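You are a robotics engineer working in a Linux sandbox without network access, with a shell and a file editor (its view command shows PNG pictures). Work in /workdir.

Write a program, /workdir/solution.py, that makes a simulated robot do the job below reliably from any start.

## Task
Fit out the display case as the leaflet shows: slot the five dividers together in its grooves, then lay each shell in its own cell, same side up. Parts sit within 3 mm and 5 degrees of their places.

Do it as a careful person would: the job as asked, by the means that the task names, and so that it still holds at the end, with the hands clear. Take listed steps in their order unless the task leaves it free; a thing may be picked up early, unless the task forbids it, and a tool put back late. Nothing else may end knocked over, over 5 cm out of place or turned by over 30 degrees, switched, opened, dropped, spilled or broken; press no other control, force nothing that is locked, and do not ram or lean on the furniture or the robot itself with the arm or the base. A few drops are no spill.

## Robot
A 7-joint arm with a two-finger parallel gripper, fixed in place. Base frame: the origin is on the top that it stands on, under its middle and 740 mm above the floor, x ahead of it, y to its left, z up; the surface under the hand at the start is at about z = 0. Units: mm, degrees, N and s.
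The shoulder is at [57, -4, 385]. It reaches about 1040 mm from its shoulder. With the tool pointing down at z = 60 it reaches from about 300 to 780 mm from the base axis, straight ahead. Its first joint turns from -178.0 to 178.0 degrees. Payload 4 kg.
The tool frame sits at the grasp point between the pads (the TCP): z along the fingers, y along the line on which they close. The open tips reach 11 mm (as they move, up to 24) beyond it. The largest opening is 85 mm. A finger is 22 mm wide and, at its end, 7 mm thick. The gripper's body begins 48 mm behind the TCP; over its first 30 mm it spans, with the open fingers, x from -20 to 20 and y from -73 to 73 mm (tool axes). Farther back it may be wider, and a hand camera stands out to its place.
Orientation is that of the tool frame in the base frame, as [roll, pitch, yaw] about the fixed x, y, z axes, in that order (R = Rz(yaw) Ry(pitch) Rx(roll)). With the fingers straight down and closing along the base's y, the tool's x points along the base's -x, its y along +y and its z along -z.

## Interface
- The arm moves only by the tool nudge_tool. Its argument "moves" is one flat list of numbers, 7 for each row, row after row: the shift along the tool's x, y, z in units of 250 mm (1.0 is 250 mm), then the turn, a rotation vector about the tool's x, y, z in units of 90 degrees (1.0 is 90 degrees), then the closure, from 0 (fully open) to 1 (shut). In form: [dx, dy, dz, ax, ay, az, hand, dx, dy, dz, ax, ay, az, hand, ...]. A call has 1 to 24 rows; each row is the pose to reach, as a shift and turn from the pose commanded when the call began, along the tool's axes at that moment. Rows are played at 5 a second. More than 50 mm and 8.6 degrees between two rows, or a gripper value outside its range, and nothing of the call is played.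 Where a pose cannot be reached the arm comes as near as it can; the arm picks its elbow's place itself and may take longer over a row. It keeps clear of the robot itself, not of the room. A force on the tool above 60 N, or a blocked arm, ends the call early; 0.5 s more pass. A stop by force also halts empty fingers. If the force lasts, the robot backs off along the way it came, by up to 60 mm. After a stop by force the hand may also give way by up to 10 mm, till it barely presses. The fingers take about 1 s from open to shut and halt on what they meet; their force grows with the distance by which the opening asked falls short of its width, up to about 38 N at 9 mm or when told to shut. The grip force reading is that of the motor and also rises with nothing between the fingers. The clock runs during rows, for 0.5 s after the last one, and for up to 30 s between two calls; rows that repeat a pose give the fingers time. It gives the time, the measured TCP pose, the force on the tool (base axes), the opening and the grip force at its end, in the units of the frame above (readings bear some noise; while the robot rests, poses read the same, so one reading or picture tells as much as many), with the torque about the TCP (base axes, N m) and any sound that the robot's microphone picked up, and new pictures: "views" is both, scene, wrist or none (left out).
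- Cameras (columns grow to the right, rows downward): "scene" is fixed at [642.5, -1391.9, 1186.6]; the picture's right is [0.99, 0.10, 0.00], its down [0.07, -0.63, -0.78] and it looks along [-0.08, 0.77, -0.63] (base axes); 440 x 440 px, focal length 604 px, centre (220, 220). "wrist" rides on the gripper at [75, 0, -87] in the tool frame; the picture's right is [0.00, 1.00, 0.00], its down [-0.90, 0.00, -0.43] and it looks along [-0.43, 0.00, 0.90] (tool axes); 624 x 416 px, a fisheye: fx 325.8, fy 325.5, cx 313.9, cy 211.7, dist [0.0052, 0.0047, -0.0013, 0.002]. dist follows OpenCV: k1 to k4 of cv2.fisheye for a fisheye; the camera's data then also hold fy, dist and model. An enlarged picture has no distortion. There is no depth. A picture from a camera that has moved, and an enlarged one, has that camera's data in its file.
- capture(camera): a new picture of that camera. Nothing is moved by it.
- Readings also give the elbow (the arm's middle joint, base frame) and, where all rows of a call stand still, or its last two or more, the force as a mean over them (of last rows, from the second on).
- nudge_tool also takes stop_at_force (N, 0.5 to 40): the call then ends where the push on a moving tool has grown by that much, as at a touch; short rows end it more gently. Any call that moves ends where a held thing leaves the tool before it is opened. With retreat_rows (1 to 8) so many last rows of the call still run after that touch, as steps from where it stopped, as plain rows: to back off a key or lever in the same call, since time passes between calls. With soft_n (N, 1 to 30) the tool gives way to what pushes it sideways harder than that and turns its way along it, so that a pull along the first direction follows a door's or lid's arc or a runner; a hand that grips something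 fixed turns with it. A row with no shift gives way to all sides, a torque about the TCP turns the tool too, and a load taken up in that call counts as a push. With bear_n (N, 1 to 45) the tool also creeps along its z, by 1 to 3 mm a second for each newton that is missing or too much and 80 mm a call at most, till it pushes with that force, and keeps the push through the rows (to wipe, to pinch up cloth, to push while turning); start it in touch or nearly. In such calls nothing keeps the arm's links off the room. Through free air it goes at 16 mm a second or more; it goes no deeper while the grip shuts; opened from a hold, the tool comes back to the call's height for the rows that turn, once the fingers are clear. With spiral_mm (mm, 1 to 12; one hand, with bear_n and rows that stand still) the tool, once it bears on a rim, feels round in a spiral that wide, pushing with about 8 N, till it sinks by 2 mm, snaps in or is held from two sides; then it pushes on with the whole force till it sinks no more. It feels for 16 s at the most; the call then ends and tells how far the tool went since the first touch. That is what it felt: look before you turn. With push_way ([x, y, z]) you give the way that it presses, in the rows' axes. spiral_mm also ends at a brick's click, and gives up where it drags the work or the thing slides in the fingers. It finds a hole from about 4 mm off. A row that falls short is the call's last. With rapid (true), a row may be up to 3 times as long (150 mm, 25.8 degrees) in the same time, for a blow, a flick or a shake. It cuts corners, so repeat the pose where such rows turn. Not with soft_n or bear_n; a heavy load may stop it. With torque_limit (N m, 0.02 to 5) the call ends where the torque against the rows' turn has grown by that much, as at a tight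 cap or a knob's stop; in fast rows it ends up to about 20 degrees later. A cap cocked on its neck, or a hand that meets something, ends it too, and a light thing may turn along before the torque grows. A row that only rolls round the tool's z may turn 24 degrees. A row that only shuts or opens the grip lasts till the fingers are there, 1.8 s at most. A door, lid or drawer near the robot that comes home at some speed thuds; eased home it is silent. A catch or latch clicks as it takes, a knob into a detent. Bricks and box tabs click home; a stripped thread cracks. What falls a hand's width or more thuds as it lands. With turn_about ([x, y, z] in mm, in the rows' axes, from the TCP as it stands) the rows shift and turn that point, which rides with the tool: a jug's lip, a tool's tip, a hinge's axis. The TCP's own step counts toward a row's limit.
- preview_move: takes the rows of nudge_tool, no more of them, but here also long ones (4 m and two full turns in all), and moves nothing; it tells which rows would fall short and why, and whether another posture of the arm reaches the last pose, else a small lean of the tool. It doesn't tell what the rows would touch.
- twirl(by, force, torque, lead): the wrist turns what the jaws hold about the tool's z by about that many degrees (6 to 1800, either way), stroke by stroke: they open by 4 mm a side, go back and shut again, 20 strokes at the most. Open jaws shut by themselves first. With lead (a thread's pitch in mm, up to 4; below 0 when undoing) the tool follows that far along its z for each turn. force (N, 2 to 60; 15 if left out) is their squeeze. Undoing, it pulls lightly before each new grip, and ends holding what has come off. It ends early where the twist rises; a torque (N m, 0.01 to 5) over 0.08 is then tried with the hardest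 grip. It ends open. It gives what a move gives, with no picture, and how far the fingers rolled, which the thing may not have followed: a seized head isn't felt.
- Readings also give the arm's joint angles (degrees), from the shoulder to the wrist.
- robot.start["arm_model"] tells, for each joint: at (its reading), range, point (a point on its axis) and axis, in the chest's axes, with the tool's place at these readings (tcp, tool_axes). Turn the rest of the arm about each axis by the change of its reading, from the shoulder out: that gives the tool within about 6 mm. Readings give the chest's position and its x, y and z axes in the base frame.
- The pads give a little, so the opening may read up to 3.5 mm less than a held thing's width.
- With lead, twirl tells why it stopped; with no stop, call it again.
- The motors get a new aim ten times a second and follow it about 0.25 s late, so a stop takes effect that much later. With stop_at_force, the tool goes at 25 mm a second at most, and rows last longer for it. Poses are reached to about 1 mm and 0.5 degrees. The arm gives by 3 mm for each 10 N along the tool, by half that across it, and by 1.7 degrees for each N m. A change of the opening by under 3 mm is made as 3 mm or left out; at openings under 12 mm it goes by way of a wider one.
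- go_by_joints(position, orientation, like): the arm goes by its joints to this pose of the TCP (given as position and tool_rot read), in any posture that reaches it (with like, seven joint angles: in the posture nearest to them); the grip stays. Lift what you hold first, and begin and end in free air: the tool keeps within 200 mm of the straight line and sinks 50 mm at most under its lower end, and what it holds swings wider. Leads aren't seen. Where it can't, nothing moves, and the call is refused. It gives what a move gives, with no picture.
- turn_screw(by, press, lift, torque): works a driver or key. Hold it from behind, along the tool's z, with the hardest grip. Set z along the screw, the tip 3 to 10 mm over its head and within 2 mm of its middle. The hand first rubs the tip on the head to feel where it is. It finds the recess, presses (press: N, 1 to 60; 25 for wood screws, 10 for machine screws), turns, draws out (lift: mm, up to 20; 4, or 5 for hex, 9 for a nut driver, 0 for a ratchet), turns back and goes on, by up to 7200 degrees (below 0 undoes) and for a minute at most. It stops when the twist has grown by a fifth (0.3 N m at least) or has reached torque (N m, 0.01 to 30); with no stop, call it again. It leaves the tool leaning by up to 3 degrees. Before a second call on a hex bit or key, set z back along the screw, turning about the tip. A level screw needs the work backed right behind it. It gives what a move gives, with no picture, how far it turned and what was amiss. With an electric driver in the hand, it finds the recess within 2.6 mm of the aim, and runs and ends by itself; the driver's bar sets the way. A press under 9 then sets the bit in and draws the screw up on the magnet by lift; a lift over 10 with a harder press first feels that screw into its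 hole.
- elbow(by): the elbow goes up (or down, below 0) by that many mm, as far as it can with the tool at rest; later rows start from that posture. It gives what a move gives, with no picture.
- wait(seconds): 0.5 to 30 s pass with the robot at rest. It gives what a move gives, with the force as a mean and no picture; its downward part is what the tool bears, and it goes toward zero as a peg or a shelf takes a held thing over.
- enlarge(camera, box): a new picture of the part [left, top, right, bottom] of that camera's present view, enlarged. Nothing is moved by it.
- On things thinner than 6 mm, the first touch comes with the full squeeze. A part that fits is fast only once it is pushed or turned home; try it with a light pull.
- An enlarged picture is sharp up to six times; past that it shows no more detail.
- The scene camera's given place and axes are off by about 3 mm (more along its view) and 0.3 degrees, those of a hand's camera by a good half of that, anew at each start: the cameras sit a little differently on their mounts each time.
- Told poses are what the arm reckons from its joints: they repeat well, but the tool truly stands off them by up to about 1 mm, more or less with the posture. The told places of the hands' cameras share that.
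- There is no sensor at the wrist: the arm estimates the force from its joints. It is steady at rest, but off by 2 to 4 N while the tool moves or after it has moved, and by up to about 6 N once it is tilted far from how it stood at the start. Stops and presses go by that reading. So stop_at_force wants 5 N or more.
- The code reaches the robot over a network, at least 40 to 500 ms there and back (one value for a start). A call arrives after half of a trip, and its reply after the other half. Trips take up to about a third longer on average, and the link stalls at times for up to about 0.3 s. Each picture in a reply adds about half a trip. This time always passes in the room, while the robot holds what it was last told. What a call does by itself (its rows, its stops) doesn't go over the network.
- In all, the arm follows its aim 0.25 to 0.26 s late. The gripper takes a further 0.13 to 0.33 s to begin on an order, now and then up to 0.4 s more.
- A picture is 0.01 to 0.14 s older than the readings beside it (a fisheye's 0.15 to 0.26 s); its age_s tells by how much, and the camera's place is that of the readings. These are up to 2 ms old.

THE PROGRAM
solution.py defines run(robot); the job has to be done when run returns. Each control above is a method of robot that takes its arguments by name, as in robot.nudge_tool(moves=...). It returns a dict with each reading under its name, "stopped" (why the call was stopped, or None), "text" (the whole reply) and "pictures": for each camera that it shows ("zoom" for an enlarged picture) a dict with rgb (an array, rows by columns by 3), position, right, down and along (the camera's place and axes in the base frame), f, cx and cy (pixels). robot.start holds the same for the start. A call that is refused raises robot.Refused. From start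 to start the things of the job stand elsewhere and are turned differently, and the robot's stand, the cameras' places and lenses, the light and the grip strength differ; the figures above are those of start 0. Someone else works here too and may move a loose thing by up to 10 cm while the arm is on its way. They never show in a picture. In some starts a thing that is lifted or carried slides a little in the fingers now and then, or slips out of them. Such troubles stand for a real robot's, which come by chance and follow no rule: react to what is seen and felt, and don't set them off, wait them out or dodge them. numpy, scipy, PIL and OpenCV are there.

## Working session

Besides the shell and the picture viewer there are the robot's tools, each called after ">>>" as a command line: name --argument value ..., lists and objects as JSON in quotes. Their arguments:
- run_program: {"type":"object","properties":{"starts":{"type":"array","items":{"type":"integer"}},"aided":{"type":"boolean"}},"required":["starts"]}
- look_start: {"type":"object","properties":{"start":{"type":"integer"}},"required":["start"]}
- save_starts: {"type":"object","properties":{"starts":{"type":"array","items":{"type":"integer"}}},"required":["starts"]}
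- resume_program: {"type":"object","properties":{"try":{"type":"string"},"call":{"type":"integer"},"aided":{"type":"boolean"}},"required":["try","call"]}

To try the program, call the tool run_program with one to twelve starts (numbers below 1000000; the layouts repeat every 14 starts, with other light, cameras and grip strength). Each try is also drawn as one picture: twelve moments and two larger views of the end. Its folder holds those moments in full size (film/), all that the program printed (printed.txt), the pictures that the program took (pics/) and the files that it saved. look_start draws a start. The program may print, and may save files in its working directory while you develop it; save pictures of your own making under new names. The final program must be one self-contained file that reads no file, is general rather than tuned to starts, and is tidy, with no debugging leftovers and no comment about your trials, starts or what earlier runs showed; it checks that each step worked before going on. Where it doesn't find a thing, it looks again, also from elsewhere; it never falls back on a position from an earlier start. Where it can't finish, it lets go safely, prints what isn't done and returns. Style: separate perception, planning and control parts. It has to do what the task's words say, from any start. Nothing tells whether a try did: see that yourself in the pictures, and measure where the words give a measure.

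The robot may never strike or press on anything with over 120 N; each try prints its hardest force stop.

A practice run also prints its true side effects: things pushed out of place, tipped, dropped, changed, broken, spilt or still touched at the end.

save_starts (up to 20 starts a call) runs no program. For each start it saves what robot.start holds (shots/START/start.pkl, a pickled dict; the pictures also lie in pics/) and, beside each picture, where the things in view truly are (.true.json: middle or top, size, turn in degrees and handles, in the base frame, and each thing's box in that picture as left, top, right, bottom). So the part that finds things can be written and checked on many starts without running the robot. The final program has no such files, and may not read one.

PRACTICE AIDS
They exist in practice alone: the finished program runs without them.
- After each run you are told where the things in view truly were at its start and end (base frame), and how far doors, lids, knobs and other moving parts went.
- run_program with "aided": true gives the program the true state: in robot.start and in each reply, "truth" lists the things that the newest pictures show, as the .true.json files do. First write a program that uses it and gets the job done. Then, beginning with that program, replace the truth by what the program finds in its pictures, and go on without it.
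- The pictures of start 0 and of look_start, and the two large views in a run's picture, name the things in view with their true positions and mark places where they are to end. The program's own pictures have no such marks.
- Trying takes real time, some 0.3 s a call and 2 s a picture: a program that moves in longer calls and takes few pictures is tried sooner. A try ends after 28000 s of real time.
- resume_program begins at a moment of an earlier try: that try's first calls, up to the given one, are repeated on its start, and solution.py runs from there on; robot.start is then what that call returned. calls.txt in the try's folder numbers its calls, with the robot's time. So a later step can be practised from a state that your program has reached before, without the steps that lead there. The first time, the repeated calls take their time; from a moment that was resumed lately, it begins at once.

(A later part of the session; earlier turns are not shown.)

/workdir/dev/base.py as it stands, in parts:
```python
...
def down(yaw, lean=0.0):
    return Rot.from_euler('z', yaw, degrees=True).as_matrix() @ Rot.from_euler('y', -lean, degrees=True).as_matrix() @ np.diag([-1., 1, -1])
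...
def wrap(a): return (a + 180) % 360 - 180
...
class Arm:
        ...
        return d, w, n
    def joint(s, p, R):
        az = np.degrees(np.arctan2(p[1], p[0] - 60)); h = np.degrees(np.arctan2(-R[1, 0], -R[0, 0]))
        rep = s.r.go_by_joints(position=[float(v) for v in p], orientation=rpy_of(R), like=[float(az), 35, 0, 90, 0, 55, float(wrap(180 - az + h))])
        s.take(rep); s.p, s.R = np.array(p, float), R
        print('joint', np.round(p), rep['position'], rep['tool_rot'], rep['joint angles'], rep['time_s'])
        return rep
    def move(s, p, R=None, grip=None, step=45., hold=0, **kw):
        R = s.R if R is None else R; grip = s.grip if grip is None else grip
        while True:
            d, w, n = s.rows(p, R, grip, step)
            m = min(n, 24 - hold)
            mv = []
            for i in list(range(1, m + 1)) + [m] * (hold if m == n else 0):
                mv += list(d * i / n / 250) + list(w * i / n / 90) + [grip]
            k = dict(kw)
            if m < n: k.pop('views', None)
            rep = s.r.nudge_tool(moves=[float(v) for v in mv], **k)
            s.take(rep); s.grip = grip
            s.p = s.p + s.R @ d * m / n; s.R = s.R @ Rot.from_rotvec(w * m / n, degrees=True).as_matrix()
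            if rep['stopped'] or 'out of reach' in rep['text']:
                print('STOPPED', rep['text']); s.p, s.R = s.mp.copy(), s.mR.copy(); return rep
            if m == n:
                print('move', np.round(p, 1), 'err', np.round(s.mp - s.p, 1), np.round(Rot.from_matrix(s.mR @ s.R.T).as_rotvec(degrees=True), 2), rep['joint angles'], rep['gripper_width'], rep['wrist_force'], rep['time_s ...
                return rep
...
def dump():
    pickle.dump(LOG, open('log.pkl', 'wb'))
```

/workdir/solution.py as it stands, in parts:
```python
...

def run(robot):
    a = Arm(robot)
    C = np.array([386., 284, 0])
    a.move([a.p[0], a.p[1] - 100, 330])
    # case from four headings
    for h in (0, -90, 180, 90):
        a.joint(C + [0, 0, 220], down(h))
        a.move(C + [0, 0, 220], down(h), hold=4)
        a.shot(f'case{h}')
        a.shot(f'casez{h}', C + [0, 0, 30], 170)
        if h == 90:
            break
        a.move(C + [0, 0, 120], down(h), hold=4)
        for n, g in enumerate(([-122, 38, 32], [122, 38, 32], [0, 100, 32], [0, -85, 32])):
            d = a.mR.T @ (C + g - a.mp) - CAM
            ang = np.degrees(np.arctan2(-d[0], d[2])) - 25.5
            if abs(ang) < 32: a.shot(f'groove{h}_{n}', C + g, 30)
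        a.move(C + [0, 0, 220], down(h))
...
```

>>> run_program --starts '[7]'

```text
start 7: the program crashed; ended at 46 s after 40 calls; force stops 0; side effects: none; picture: runs/005_start7/film.png
truly, at the start (base frame, mm): display case middle [386.0, 284.0, 20.0], turned 0.0 degrees; long divider middle [80.0, 263.0, 19.0], turned 3.0 degrees; long divider middle [76.0, 343.0, 19.0], turned 3.0 degrees; short divider middle [82.0, 223.0, 19.0], turned 3.0 degrees; short divider middle [78.0, 303.0, 19.0], turned 3.0 degrees; short divider middle [74.0, 383.0, 19.0], turned 3.0 degrees; scallop shell middle [660.0, 325.0, 16.0], turned 74.0 degrees; cockle shell middle [724.0, 202.0, 19.0], turned 89.0 degrees; mussel shell middle [596.0, 388.0, 16.0], turned 98.0 degrees; clam shell middle [660.0, 264.0, 16.0], turned 113.0 degrees; whelk shell middle [724.0, 387.0, 18.0], turned 72.0 degrees; snail shell middle [596.0, 202.0, 19.0], turned 65.0 degrees; turret shell middle [724.0, 264.0, 16.0], turned 100.0 degrees; periwinkle shell middle [660.0, 388.0, 18.0], turned 85.0 degrees; urchin shell middle [596.0, 264.0, 18.0], turned 76.0 degrees; tiger cowrie shell middle [724.0, 326.0, 18.0], turned 111.0 degrees
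truly, at the end (base frame, mm): display case middle [386.0, 284.0, 20.0], turned 0.0 degrees; long divider middle [80.0, 263.0, 19.0], turned 3.0 degrees; long divider middle [76.0, 343.0, 19.0], turned 3.0 degrees; short divider middle [82.0, 223.0, 19.0], turned 3.0 degrees; short divider middle [78.0, 303.0, 19.0], turned 3.0 degrees; short divider middle [74.0, 383.0, 19.0], turned 3.0 degrees; scallop shell middle [660.0, 325.0, 16.0], turned 74.0 degrees; cockle shell middle [724.0, 202.0, 19.0], turned 89.0 degrees; mussel shell middle [596.0, 388.0, 16.0], turned 98.0 degrees; clam shell middle [660.0, 264.0, 16.0], turned 113.0 degrees; whelk shell middle [724.0, 387.0, 18.0], turned 72.0 degrees; snail shell middle [596.0, 202.0, 19.0], turned 65.0 degrees; turret shell middle [724.0, 264.0, 16.0], turned 100.0 degrees; periwinkle shell middle [660.0, 388.0, 18.0], turned 85.0 degrees; urchin shell middle [596.0, 264.0, 18.0], turned 76.0 degrees; tiger cowrie shell middle [724.0, 326.0, 18.0], turned 111.0 degrees
 10.2
joint [386. 284. 220.] [386.9, 284.6, 219.6] [-179.8, 0.1, 90.2] [32.9, 30.7, -11.3, 104.2, 7.9, 46.1, 42.0] 15.6
move [386. 284. 220.] err [ 0.3 -0.4 -0.3] [-0.1  0.2  0.2] [32.9, 30.6, -11.3, 104.4, 7.9, 46.0, 42.0] 85.2 [-0.6, 0.6, 0.8] 18.0
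move [386. 284. 120.] err [-0.1 -0.2  0.1] [-0.1  0.2  0.2] [34.9, 41.6, -8.7, 108.8, 11.2, 30.6, 39.1] 85.2 [-0.9, 0.2, -0.7] 20.3
move [386. 284. 220.] err [-0.2 -0.1  0.9] [-0.   0.1  0.3] [32.2, 30.5, -12.3, 104.5, 8.6, 46.0, 41.4] 85.2 [-0.1, 0.4, -0.9] 21.9
joint [386. 284. 220.] [385.9, 284.0, 220.0] [-180.0, 0.0, -0.1] [34.9, 30.2, -8.5, 104.6, 6.0, 45.7, -46.6] 27.1
move [386. 284. 220.] err [0. 0. 0.] [ 0.  -0.  -0.1] [34.9, 30.2, -8.5, 104.6, 6.0, 45.7, -46.6] 85.2 [-1.0, -0.2, 0.1] 28.9
move [386. 284. 120.] err [-0.1 -0.2 -0.4] [ 0.   0.1 -0.1] [36.7, 41.4, -6.0, 109.0, 7.9, 30.1, -48.2] 85.2 [0.1, -0.2, -0.2] 31.1
move [386. 284. 220.] err [ 0.2 -0.2  0.6] [ 0.  -0.  -0.1] [35.2, 30.1, -8.0, 104.6, 5.6, 45.6, -46.2] 85.2 [0.2, 0.9, 0.4] 33.0
joint [386. 284. 220.] [386.3, 284.3, 219.9] [180.0, 0.2, -89.8] [37.5, 29.9, -4.7, 104.8, 3.0, 45.3, -133.4] 38.2
move [386. 284. 220.] err [ 0.4  0.3 -0.1] [0.2 0.  0.2] [37.5, 29.9, -4.7, 104.8, 3.0, 45.3, -133.4] 85.2 [-0.9, 0.1, 0.1] 39.8
move [500 370 200] err [ 0.2 -0.3  0.5] [-0.1  -0.28 -0.2 ] [20.7, 42.8, -16.9, 90.1, -8.5, 37.6, -116.1] 85.2 [-1.4, 0.9, -1.2] 42.4
move [500 410 170] err [ 0.2 -0.3 -0.2] [-0.    0.09  0.15] [14.2, 49.7, -26.2, 92.3, -14.1, 26.4, -107.3] 85.2 [0.7, 1.0, 0.4] 44.5
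move [400 300 250] err [-0.3  0.  -0.2] [ 0.3 -0.2 -0. ] [38.0, 29.1, -4.6, 99.0, 2.8, 51.6, -133.8] 85.2 [0.4, 1.4, 0.1] 46.2
Traceback (most recent call last):
  File "solution.py", line 84, in run
    a.joint([78, 303, 200], down(180)); a.move([78, 303, 200], down(180), grip=0.8, hold=4)
    ~~~~~~~^^^^^^^^^^^^^^^^^^^^^^^^^^^
  File "solution.py", line 22, in joint
    rep = s.r.go_by_joints(position=[float(v) for v in p], orientation=rpy_of(R), like=[float(az), 35, 0, 90, 0, 55, float(wrap(180 - az + h))])
Refused: it found no way there; nothing moved
```

```bash
cd /workdir; python3 - <<'E'
s=open('dev/base.py').read()
i=s.index('    def joint'); j=s.index('    def move')
s=s[:i]+'''    def joint(s, p, R):
        az = lambda p: np.degrees(np.arctan2(p[1], p[0] - 60))
        hd = lambda R: np.degrees(np.arctan2(-R[1, 0], -R[0, 0]))
        j0 = s.last['joint angles'][6]; j1 = wrap(180 - az(p) + hd(R))
        est = j1 - j0 + az(p) - az(s.p)
        turn = est + wrap(hd(R) - hd(s.R) - est)
        h0 = hd(s.R); p0 = s.p.copy(); n = int(np.ceil(abs(turn) / 150))
        for i in range(1, n):
            s.move(p0 + (np.array(p) - p0) * i / n, down(h0 + turn * i / n))
        return s.move(p, R)
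'''+s[j:]
open('dev/base.py','w').write(s)
t=open('solution.py').read()
t=t[t.index('def run(robot)'):].replace('def run(robot):','def run(robot):\n    try: go(robot)\n    finally: dump()\ndef go(robot):')
open('solution.py','w').write(s+t)
E
```

```text
(no output)
```

>>> run_program --starts '[7]'

```text
start 7: the program ran to its end; ended at 60 s after 84 calls; force stops 0; side effects: none; picture: runs/006_start7/film.png
truly, at the start (base frame, mm): display case middle [386.0, 284.0, 20.0], turned 0.0 degrees; long divider middle [80.0, 263.0, 19.0], turned 3.0 degrees; long divider middle [76.0, 343.0, 19.0], turned 3.0 degrees; short divider middle [82.0, 223.0, 19.0], turned 3.0 degrees; short divider middle [78.0, 303.0, 19.0], turned 3.0 degrees; short divider middle [74.0, 383.0, 19.0], turned 3.0 degrees; scallop shell middle [660.0, 325.0, 16.0], turned 74.0 degrees; cockle shell middle [724.0, 202.0, 19.0], turned 89.0 degrees; mussel shell middle [596.0, 388.0, 16.0], turned 98.0 degrees; clam shell middle [660.0, 264.0, 16.0], turned 113.0 degrees; whelk shell middle [724.0, 387.0, 18.0], turned 72.0 degrees; snail shell middle [596.0, 202.0, 19.0], turned 65.0 degrees; turret shell middle [724.0, 264.0, 16.0], turned 100.0 degrees; periwinkle shell middle [660.0, 388.0, 18.0], turned 85.0 degrees; urchin shell middle [596.0, 264.0, 18.0], turned 76.0 degrees; tiger cowrie shell middle [724.0, 326.0, 18.0], turned 111.0 degrees
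truly, at the end (base frame, mm): display case middle [386.0, 284.0, 20.0], turned 0.0 degrees; long divider middle [80.0, 263.0, 19.0], turned 3.0 degrees; long divider middle [76.0, 343.0, 19.0], turned 3.0 degrees; short divider middle [82.0, 223.0, 19.0], turned 3.0 degrees; short divider middle [78.0, 303.0, 19.0], turned 3.0 degrees; short divider middle [74.0, 383.0, 19.0], turned 3.0 degrees; scallop shell middle [660.0, 325.0, 16.0], turned 74.0 degrees; cockle shell middle [724.0, 202.0, 19.0], turned 89.0 degrees; mussel shell middle [596.0, 388.0, 16.0], turned 98.0 degrees; clam shell middle [660.0, 264.0, 16.0], turned 113.0 degrees; whelk shell middle [724.0, 387.0, 18.0], turned 72.0 degrees; snail shell middle [596.0, 202.0, 19.0], turned 65.0 degrees; turret shell middle [724.0, 264.0, 16.0], turned 100.0 degrees; periwinkle shell middle [660.0, 388.0, 18.0], turned 85.0 degrees; urchin shell middle [596.0, 264.0, 18.0], turned 76.0 degrees; tiger cowrie shell middle [724.0, 326.0, 18.0], turned 111.0 degrees
egrees about the base axes)
[140, 216, 20] 0.8 would fall short: row 2 (row 2: the arm would meet the robot's body; short by 21.0 mm and 0.0 degrees; no clear posture reaches the last pose from here; it does with the tool turned by [-11.0, 11.0, 0.0] degrees about the base axes)
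[0, 216, 20] 0.0 would fall short: row 1, 2 (row 1: the arm would meet the robot's body; short by 10.0 mm and 0.0 degrees; no clear posture reaches the last pose from here)
[0, 216, 20] 0.8 would fall short: row 1, 2 (row 1: the arm would meet the robot's body; short by 10.0 mm and 0.0 degrees; no clear posture reaches the last pose from here)
move [ 78 330 120] err [-0.5 -0.3 -0.4] [-0.2 -0.1 -0.1] [82.3, 35.2, -6.1, 128.2, 12.1, 17.4, -98.9] 85.2 [-2.0, 0.5, 0.2] 47.7
move [ 78 330 120] err [-0.8  0.   0.1] [ 0.1 -0.2 -0.2] [66.7, 38.6, -27.8, 127.8, 46.6, 23.9, -43.3] 85.2 [-1.0, 1.3, -1.1] 50.8
move [ 78 330 120] err [-0.7  0.3  0. ] [0.1  0.09 0.07] [65.8, 49.3, -33.1, 107.9, 29.5, 53.4, -26.3] 85.2 [-0.2, 0.4, -0.3] 52.8
move [ 78 330 250] err [-1.  -0.6  0.3] [0.1 0.  0.1] [52.1, 22.1, -44.6, 120.0, 21.6, 46.0, -19.8] 85.2 [-0.2, 0.9, -0.7] 54.6
move [600 290 200] err [ 0.3 -0.6 -0.2] [-0.   0.3  0.1] [22.3, 52.7, -12.7, 63.4, 10.9, 65.3, -34.6] 85.2 [-0.2, -0.5, -0.2] 57.9
[724, 387, 35] 0 would fall short: row 1 (row 1: joint 4 at its end (1 is at the shoulder); short by 44.0 mm and 13.0 degrees; no clear posture reaches the last pose from here; it does with the tool turned by [29.0, -9.0, 0.0] degrees about the base axes)
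[724, 387, 35] 5 would fall short: row 1 (row 1: joint 4 at its end (1 is at the shoulder); short by 18.0 mm and 5.0 degrees; no clear posture reaches the last pose from here; it does with the tool turned by [7.0, -13.0, -1.0] degrees about the base axes)
[724, 387, 35] 10 every row is in reach
[724, 387, 35] 15 every row is in reach
[724, 326, 35] 0 every row is in reach
[724, 326, 35] 5 every row is in reach
[724, 326, 35] 10 every row is in reach
[724, 326, 35] 15 every row is in reach
[660, 388, 35] 0 every row is in reach
[660, 388, 35] 5 every row is in reach
[660, 388, 35] 10 every row is in reach
[660, 388, 35] 15 every row is in reach
[724, 264, 35] 0 every row is in reach
[724, 264, 35] 5 every row is in reach
[724, 264, 35] 10 every row is in reach
[724, 264, 35] 15 every row is in reach
[724, 202, 35] 0 every row is in reach
[724, 202, 35] 5 every row is in reach
[724, 202, 35] 10 every row is in reach
[724, 202, 35] 15 every row is in reach
```

```bash
cd /workdir; ls runs/006*; cut -c1-260 runs/006*/printed.txt | tail -50
```

```text
calls.txt
film
film.png
log.pkl
pics
printed.txt
solution.py
move [386. 284. 120.] err [-0.6 -0.3  0.2] [ 0.   0.1 -0.1] [48.6, 41.1, 11.2, 109.6, -14.6, 30.7, 62.4] 85.2 [-0.7, 0.8, 1.0] 15.8
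move [386. 284. 220.] err [-0.3 -0.2  0.7] [ 0.   0.  -0.1] [51.8, 29.9, 15.7, 105.4, -10.8, 46.1, 59.2] 85.2 [-0.9, 0.8, 0.0] 17.6
move [386. 284. 220.] err [-0.4 -0.2 -0.5] [-0.1 -0.1 -0.1] [68.5, 33.9, 40.6, 106.0, -27.9, 50.4, -14.6] 85.2 [-0.9, -0.7, 0.2] 20.6
move [386. 284. 220.] err [-0.4  0.1 -0.3] [-0.1 -0.   0.1] [68.5, 33.9, 40.5, 106.0, -27.9, 50.4, -14.4] 85.2 [-1.1, -0.6, 0.3] 22.1
move [386. 284. 120.] err [-0.5 -0.2 -0.2] [-0.1 -0.   0.1] [62.8, 44.4, 32.5, 110.2, -38.6, 36.8, -5.6] 85.2 [0.1, 1.4, 0.1] 24.4
move [386. 284. 220.] err [-0.7 -0.5  0.1] [ 0.  -0.2  0.1] [68.4, 33.7, 40.3, 106.3, -27.8, 50.1, -14.4] 85.2 [-0.7, 0.4, -0.9] 26.1
move [386. 284. 220.] err [-0.6  0.4 -0.8] [-0.1 -0.1 -0.2] [81.1, 43.0, 63.8, 106.5, -44.7, 60.1, -89.0] 85.2 [0.1, -0.2, 0.4] 29.1
move [386. 284. 220.] err [-0.1  0.2 -0.5] [-0.1 -0.1 -0.1] [81.0, 42.9, 63.8, 106.5, -44.6, 60.1, -88.8] 85.2 [0.1, -0.1, 0.5] 30.7
move [500 370 200] err [-0.4 -0.3  0.2] [ 0.   -0.28  0.1 ] [59.2, 49.2, 49.3, 91.9, -64.8, 61.8, -75.7] 85.2 [0.4, 0.6, 0.8] 33.2
move [500 410 170] err [-0.3 -0.2 -0.1] [ 0.   -0.09  0.15] [54.8, 52.2, 42.1, 94.3, -78.6, 59.0, -64.2] 85.2 [0.1, 0.1, -0.4] 35.3
move [400 300 250] err [ 0.  -0.1  0.7] [ 0.3 -0.1 -0.1] [80.5, 41.9, 64.8, 100.4, -42.0, 65.4, -92.6] 85.2 [-1.0, 0.9, 0.4] 37.0
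move [ 78 303 200] err [-0.7 -0.5  0.5] [-0.  -0.2 -0.2] [77.5, 20.6, -11.5, 129.2, 8.3, 30.9, -95.6] 85.2 [-0.6, 0.7, -1.5] 41.4
move [ 78 303 200] err [-0.5 -0.4  0.5] [-0.  -0.1 -0.2] [77.4, 20.5, -11.5, 129.2, 8.1, 30.9, -95.4] 17.2 [-0.6, 0.7, -1.6] 44.2
[82, 223, 20] 0.0 would fall short: row 2 (row 2: joint 4, 7 at its end (1 is at the shoulder); short by 113.0 mm and 0.0 degrees; no clear posture reaches the last pose from here)
[82, 223, 20] 0.8 would fall short: row 2 (row 2: joint 4, 7 at its end (1 is at the shoulder); short by 113.0 mm and 0.0 degrees; no clear posture reaches the last pose from here)
[32, 221, 20] 0.0 would fall short: row 2 (row 2: joint 4, 7 at its end (1 is at the shoulder); short by 124.0 mm and 0.0 degrees; no clear posture reaches the last pose from here)
[32, 221, 20] 0.8 would fall short: row 2 (row 2: joint 4, 7 at its end (1 is at the shoulder); short by 124.0 mm and 0.0 degrees; no clear posture reaches the last pose from here)
[74, 216, 20] 0.0 would fall short: row 2 (row 2: joint 4, 7 at its end (1 is at the shoulder); short by 136.0 mm and 0.0 degrees; no clear posture reaches the last pose from here)
[74, 216, 20] 0.8 would fall short: row 2 (row 2: joint 4, 7 at its end (1 is at the shoulder); short by 136.0 mm and 0.0 degrees; no clear posture reaches the last pose from here)
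[110, 216, 20] 0.0 would fall short: row 2 (row 2: joint 4 at its end (1 is at the shoulder); short by 124.0 mm and 0.0 degrees; no clear posture reaches the last pose from here)
[110, 216, 20] 0.8 would fall short: row 2 (row 2: joint 4 at its end (1 is at the shoulder); short by 124.0 mm and 0.0 degrees; no clear posture reaches the last pose from here)
[140, 216, 20] 0.0 would fall short: row 2 (row 2: the arm would meet the robot's body; short by 21.0 mm and 0.0 degrees; no clear posture reaches the last pose from here; it does with the tool turned by [-11.0, 11.0, 0.0] degrees about the base axes)
[140, 216, 20] 0.8 would fall short: row 2 (row 2: the arm would meet the robot's body; short by 21.0 mm and 0.0 degrees; no clear posture reaches the last pose from here; it does with the tool turned by [-11.0, 11.0, 0.0] degrees about the base axes)
[0, 216, 20] 0.0 would fall short: row 1, 2 (row 1: the arm would meet the robot's body; short by 10.0 mm and 0.0 degrees; no clear posture reaches the last pose from here)
[0, 216, 20] 0.8 would fall short: row 1, 2 (row 1: the arm would meet the robot's body; short by 10.0 mm and 0.0 degrees; no clear posture reaches the last pose from here)
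move [ 78 330 120] err [-0.5 -0.3 -0.4] [-0.2 -0.1 -0.1] [82.3, 35.2, -6.1, 128.2, 12.1, 17.4, -98.9] 85.2 [-2.0, 0.5, 0.2] 47.7
move [ 78 330 120] err [-0.8  0.   0.1] [ 0.1 -0.2 -0.2] [66.7, 38.6, -27.8, 127.8, 46.6, 23.9, -43.3] 85.2 [-1.0, 1.3, -1.1] 50.8
move [ 78 330 120] err [-0.7  0.3  0. ] [0.1  0.09 0.07] [65.8, 49.3, -33.1, 107.9, 29.5, 53.4, -26.3] 85.2 [-0.2, 0.4, -0.3] 52.8
move [ 78 330 250] err [-1.  -0.6  0.3] [0.1 0.  0.1] [52.1, 22.1, -44.6, 120.0, 21.6, 46.0, -19.8] 85.2 [-0.2, 0.9, -0.7] 54.6
move [600 290 200] err [ 0.3 -0.6 -0.2] [-0.   0.3  0.1] [22.3, 52.7, -12.7, 63.4, 10.9, 65.3, -34.6] 85.2 [-0.2, -0.5, -0.2] 57.9
[724, 387, 35] 0 would fall short: row 1 (row 1: joint 4 at its end (1 is at the shoulder); short by 44.0 mm and 13.0 degrees; no clear posture reaches the last pose from here; it does with the tool turned by [29.0, -9.0, 0.0] degrees about the base axes)
[724, 387, 35] 5 would fall short: row 1 (row 1: joint 4 at its end (1 is at the shoulder); short by 18.0 mm and 5.0 degrees; no clear posture reaches the last pose from here; it does with the tool turned by [7.0, -13.0, -1.0] degrees about the base axes)
[724, 387, 35] 10 every row is in reach
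[724, 387, 35] 15 every row is in reach
[724, 326, 35] 0 every row is in reach
[724, 326, 35] 5 every row is in reach
[724, 326, 35] 10 every row is in reach
[724, 326, 35] 15 every row is in reach
[660, 388, 35] 0 every row is in reach
[660, 388, 35] 5 every row is in reach
[660, 388, 35] 10 every row is in reach
[660, 388, 35] 15 every row is in reach
[724, 264, 35] 0 every row is in reach
[724, 264, 35] 5 every row is in reach
[724, 264, 35] 10 every row is in reach
[724, 264, 35] 15 every row is in reach
[724, 202, 35] 0 every row is in reach
[724, 202, 35] 5 every row is in reach
[724, 202, 35] 10 every row is in reach
[724, 202, 35] 15 every row is in reach
```

```bash
cd /workdir; cat > dev/util.py <<'E'
import numpy as np, cv2, pickle, json, glob
def load(run):
    return pickle.load(open(glob.glob(f'/workdir/runs/{run:03d}_*/log.pkl')[0],'rb'))
def sheet(ims, cols, path='/workdir/pics/m.png', size=None, labels=None):
    if size: ims=[cv2.resize(i,(size,int(size*i.shape[0]/i.shape[1])),interpolation=cv2.INTER_AREA if size<i.shape[1] else cv2.INTER_CUBIC) for i in ims]
    ims=[np.dstack([i]*3) if i.ndim==2 else i for i in ims]
    h=max(i.shape[0] for i in ims); w=max(i.shape[1] for i in ims)
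    rows=-(-len(ims)//cols); W=np.zeros((rows*h,cols*w,3),np.uint8)
    for k,i in enumerate(ims):
        y,x=(k//cols)*h,(k%cols)*w; W[y:y+i.shape[0],x:x+i.shape[1]]=np.clip(i,0,255)
        if labels: cv2.putText(W,str(labels[k]),(x+4,y+16),0,0.5,(255,255,0),1,cv2.LINE_AA)
    cv2.imwrite(path,W[...,::-1])
def project(pic,P):
    P=np.asarray(P,float); A=np.array([pic['right'],pic['down'],pic['along']]); c=(P-pic['position'])@A.T
    if pic.get('model')=='fisheye':
        r=np.hypot(c[...,0],c[...,1])+1e-9; t=np.arctan2(r,c[...,2]); k=pic['dist']
        d=t*(1+k[0]*t**2+k[1]*t**4+k[2]*t**6+k[3]*t**8)
        return np.stack([pic['f']*d*c[...,0]/r+pic['cx'],pic['fy']*d*c[...,1]/r+pic['cy']],-1)
    return np.stack([pic['f']*c[...,0]/c[...,2]+pic['cx'],pic['f']*c[...,1]/c[...,2]+pic['cy']],-1)
def ray(pic,uv):
    uv=np.asarray(uv,float); A=np.array([pic['right'],pic['down'],pic['along']])
    x=(uv[...,0]-pic['cx'])/pic['f']; y=(uv[...,1]-pic['cy'])/pic.get('fy',pic['f'])
    if pic.get('model')=='fisheye':
        d=np.hypot(x,y)+1e-12; t=d.copy(); k=pic['dist']
        for _ in range(5): t=d/(1+k[0]*t**2+k[1]*t**4+k[2]*t**6+k[3]*t**8)
        c=np.stack([np.sin(t)*x/d,np.sin(t)*y/d,np.cos(t)],-1)
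    else: c=np.stack([x,y,np.ones_like(x)],-1)
    c=c@A; return c/np.linalg.norm(c,axis=-1,keepdims=True)
def hit(pic,uv,z):
    r=ray(pic,uv); return pic['position']+r*((z-pic['position'][2])/r[...,2:3])
def ortho(pic,c,z,hw,hh,res,yaw=0):
    u=np.arange(-hw,hw+1e-6,res); v=np.arange(hh,-hh-1e-6,-res); U,V=np.meshgrid(u,v); a=np.radians(yaw)
    P=np.stack([c[0]+U*np.cos(a)-V*np.sin(a),c[1]+U*np.sin(a)+V*np.cos(a),U*0+z],-1)
    m=project(pic,P).astype(np.float32)
    return cv2.remap(pic['rgb'],m[...,0],m[...,1],cv2.INTER_CUBIC)
E
python3 -c "
import sys; sys.path.insert(0,'dev')
from util import *
L=load(6); print([l['tag'] for l in L])
G=[l for l in L if 'groove' in l['tag']]
sheet([l['pic']['rgb'] for l in G],4,size=400,labels=[l['tag'] for l in G])
G=[l for l in L if l['tag'] in ('leafz2','rackz','rack3z','rack3z2','rack','rack2')]
sheet([l['pic']['rgb'] for l in G],3,path='pics/m2.png',labels=[l['tag'] for l in G])
"
```

```text
['case0', 'casez0', 'groove0_1', 'groove0_2', 'groove0_3', 'case-90', 'casez-90', 'groove-90_0', 'groove-90_1', 'groove-90_3', 'case180', 'casez180', 'groove180_0', 'groove180_2', 'groove180_3', 'case90', 'casez90', 'leaf', 'leafz', 'leaf2', 'leafz2', 'rack', 'rackz', 'rack2', 'rack3', 'rack3z', 'rack3z2']
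```

View /workdir/pics/m.png

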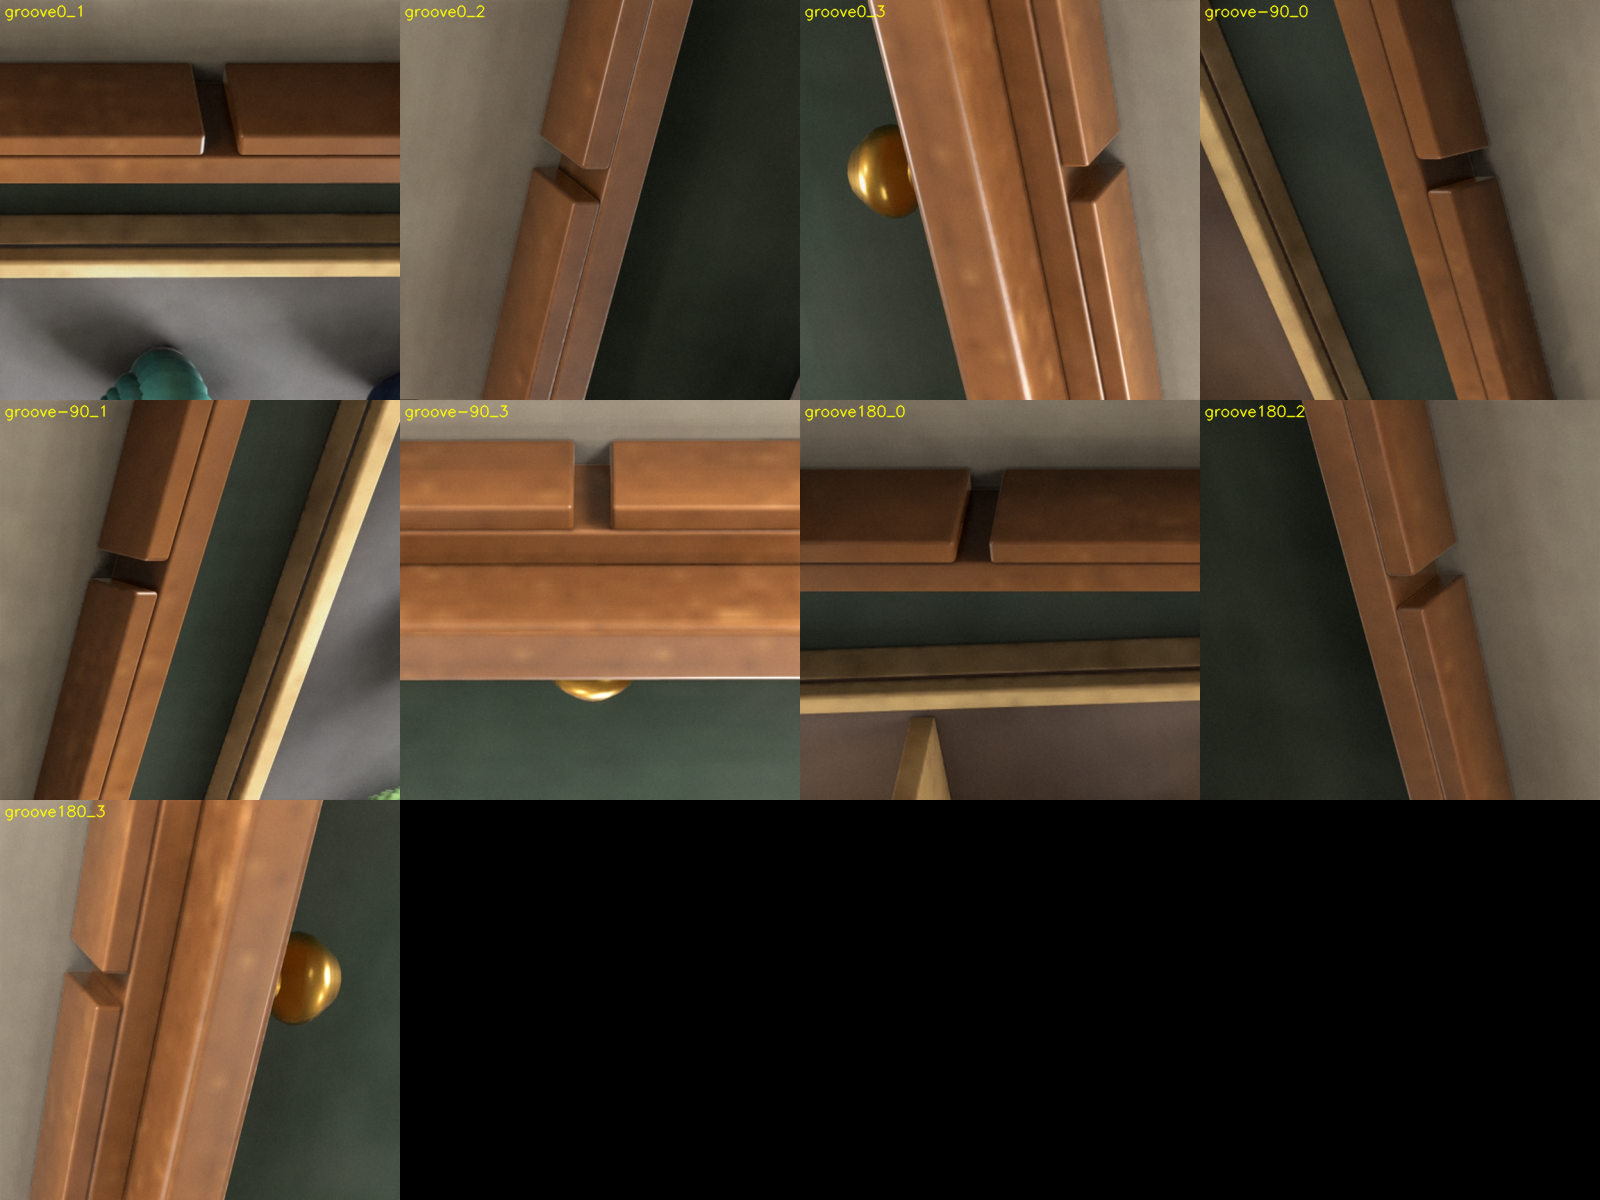

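View /workdir/pics/m2.png

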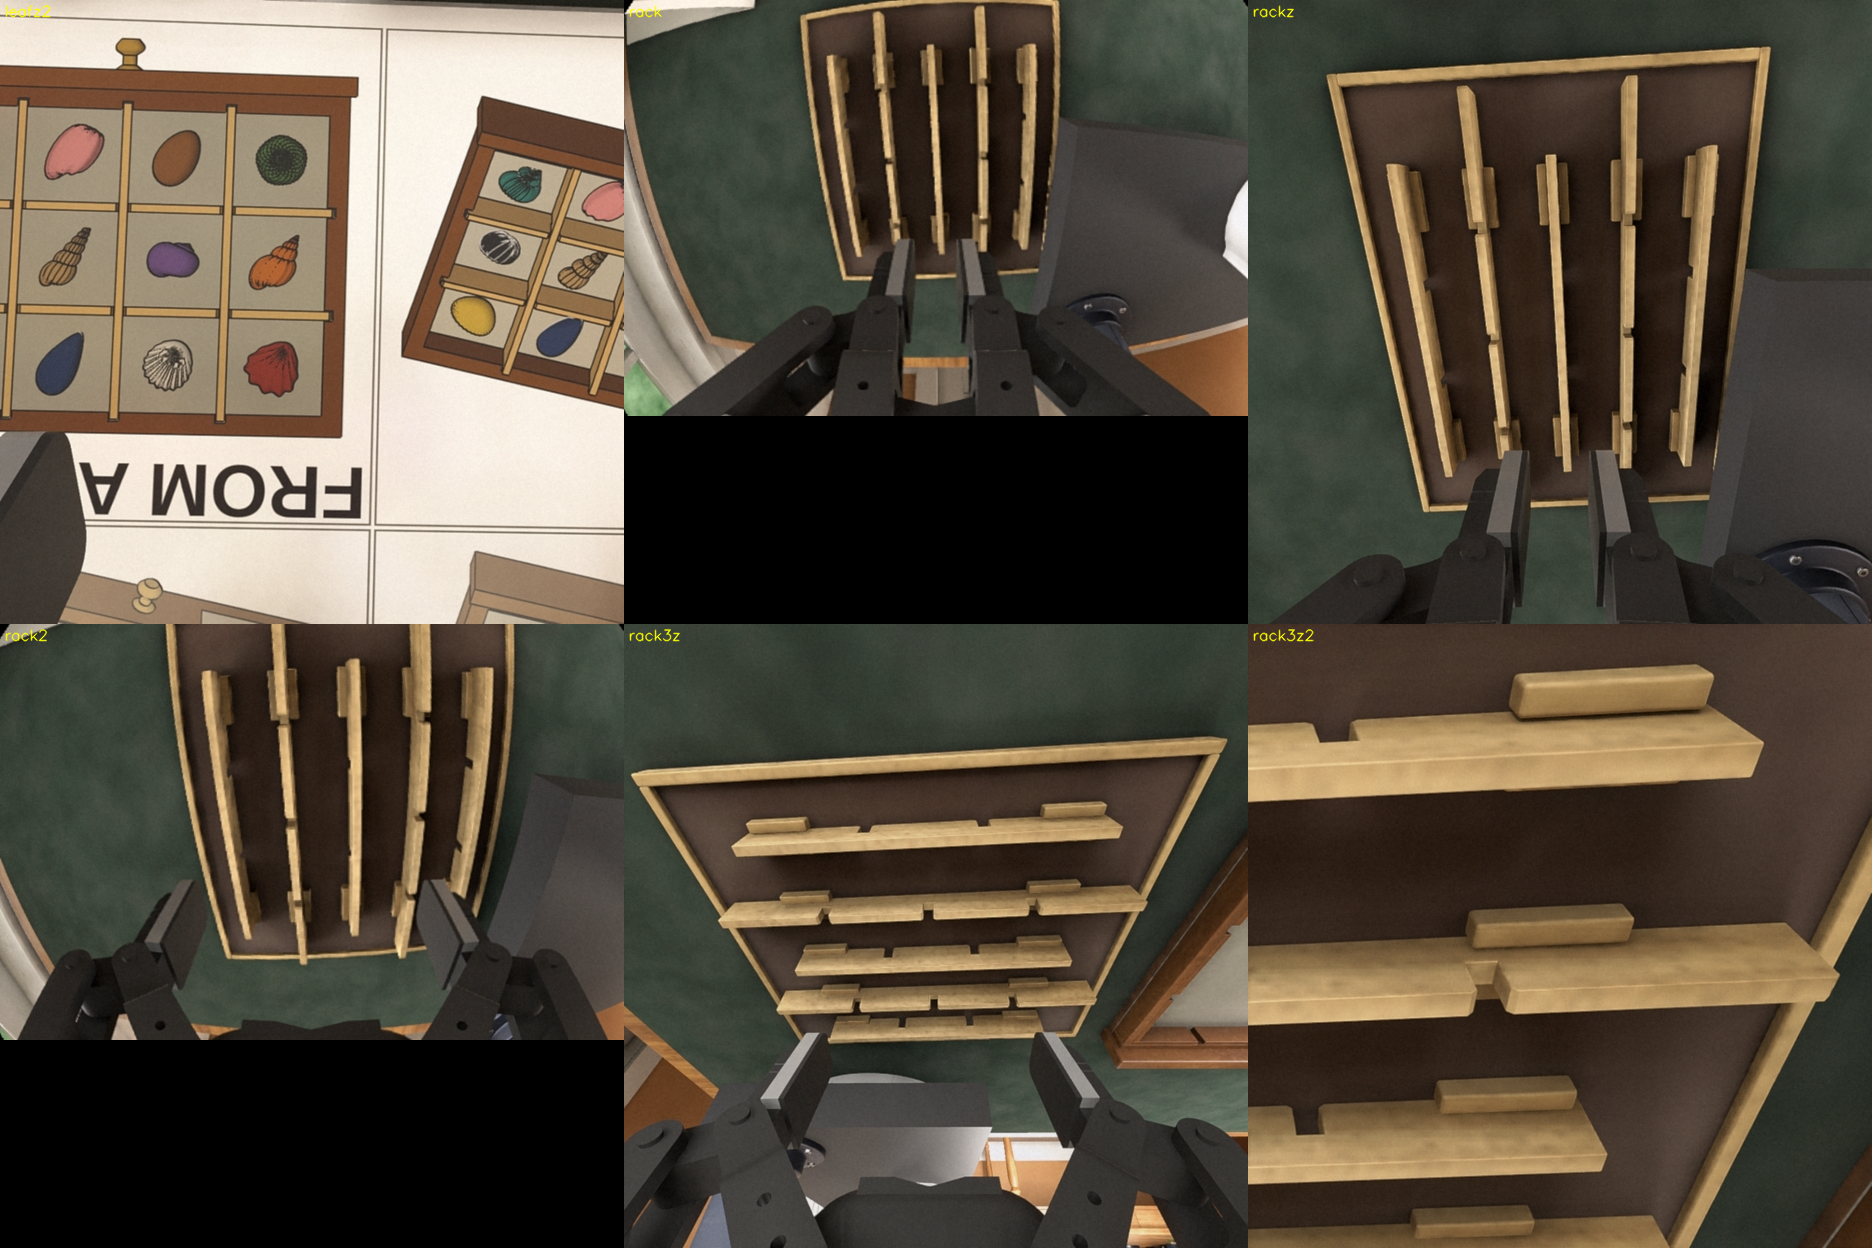

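```bash
cd /workdir; cat > /tmp/a.py <<'E'
import sys; sys.path.insert(0,'dev')
from util import *
L={l['tag']:l for l in load(6)}
def grid(im,hw,hh,res,step=10):
    im=im.copy()
    for u in range(-int(hw//step)*step,int(hw)+1,step):
        x=int(round((u+hw)/res)); cv2.line(im,(x,0),(x,8),(255,255,0),1); cv2.putText(im,str(u),(x-10,20),0,0.33,(255,255,0))
    for v in range(-int(hh//step)*step,int(hh)+1,step):
        y=int(round((hh-v)/res)); cv2.line(im,(0,y),(8,y),(255,255,0),1); cv2.putText(im,str(v),(10,y+3),0,0.33,(255,255,0))
    return im
ims=[grid(ortho(L[f'casez{h}']['pic'],[386,284],30,150,130,0.4),150,130,0.4,20) for h in (0,-90,180,90)]
sheet(ims,2)
E
python3 /tmp/a.py
```

```text
(no output)
```

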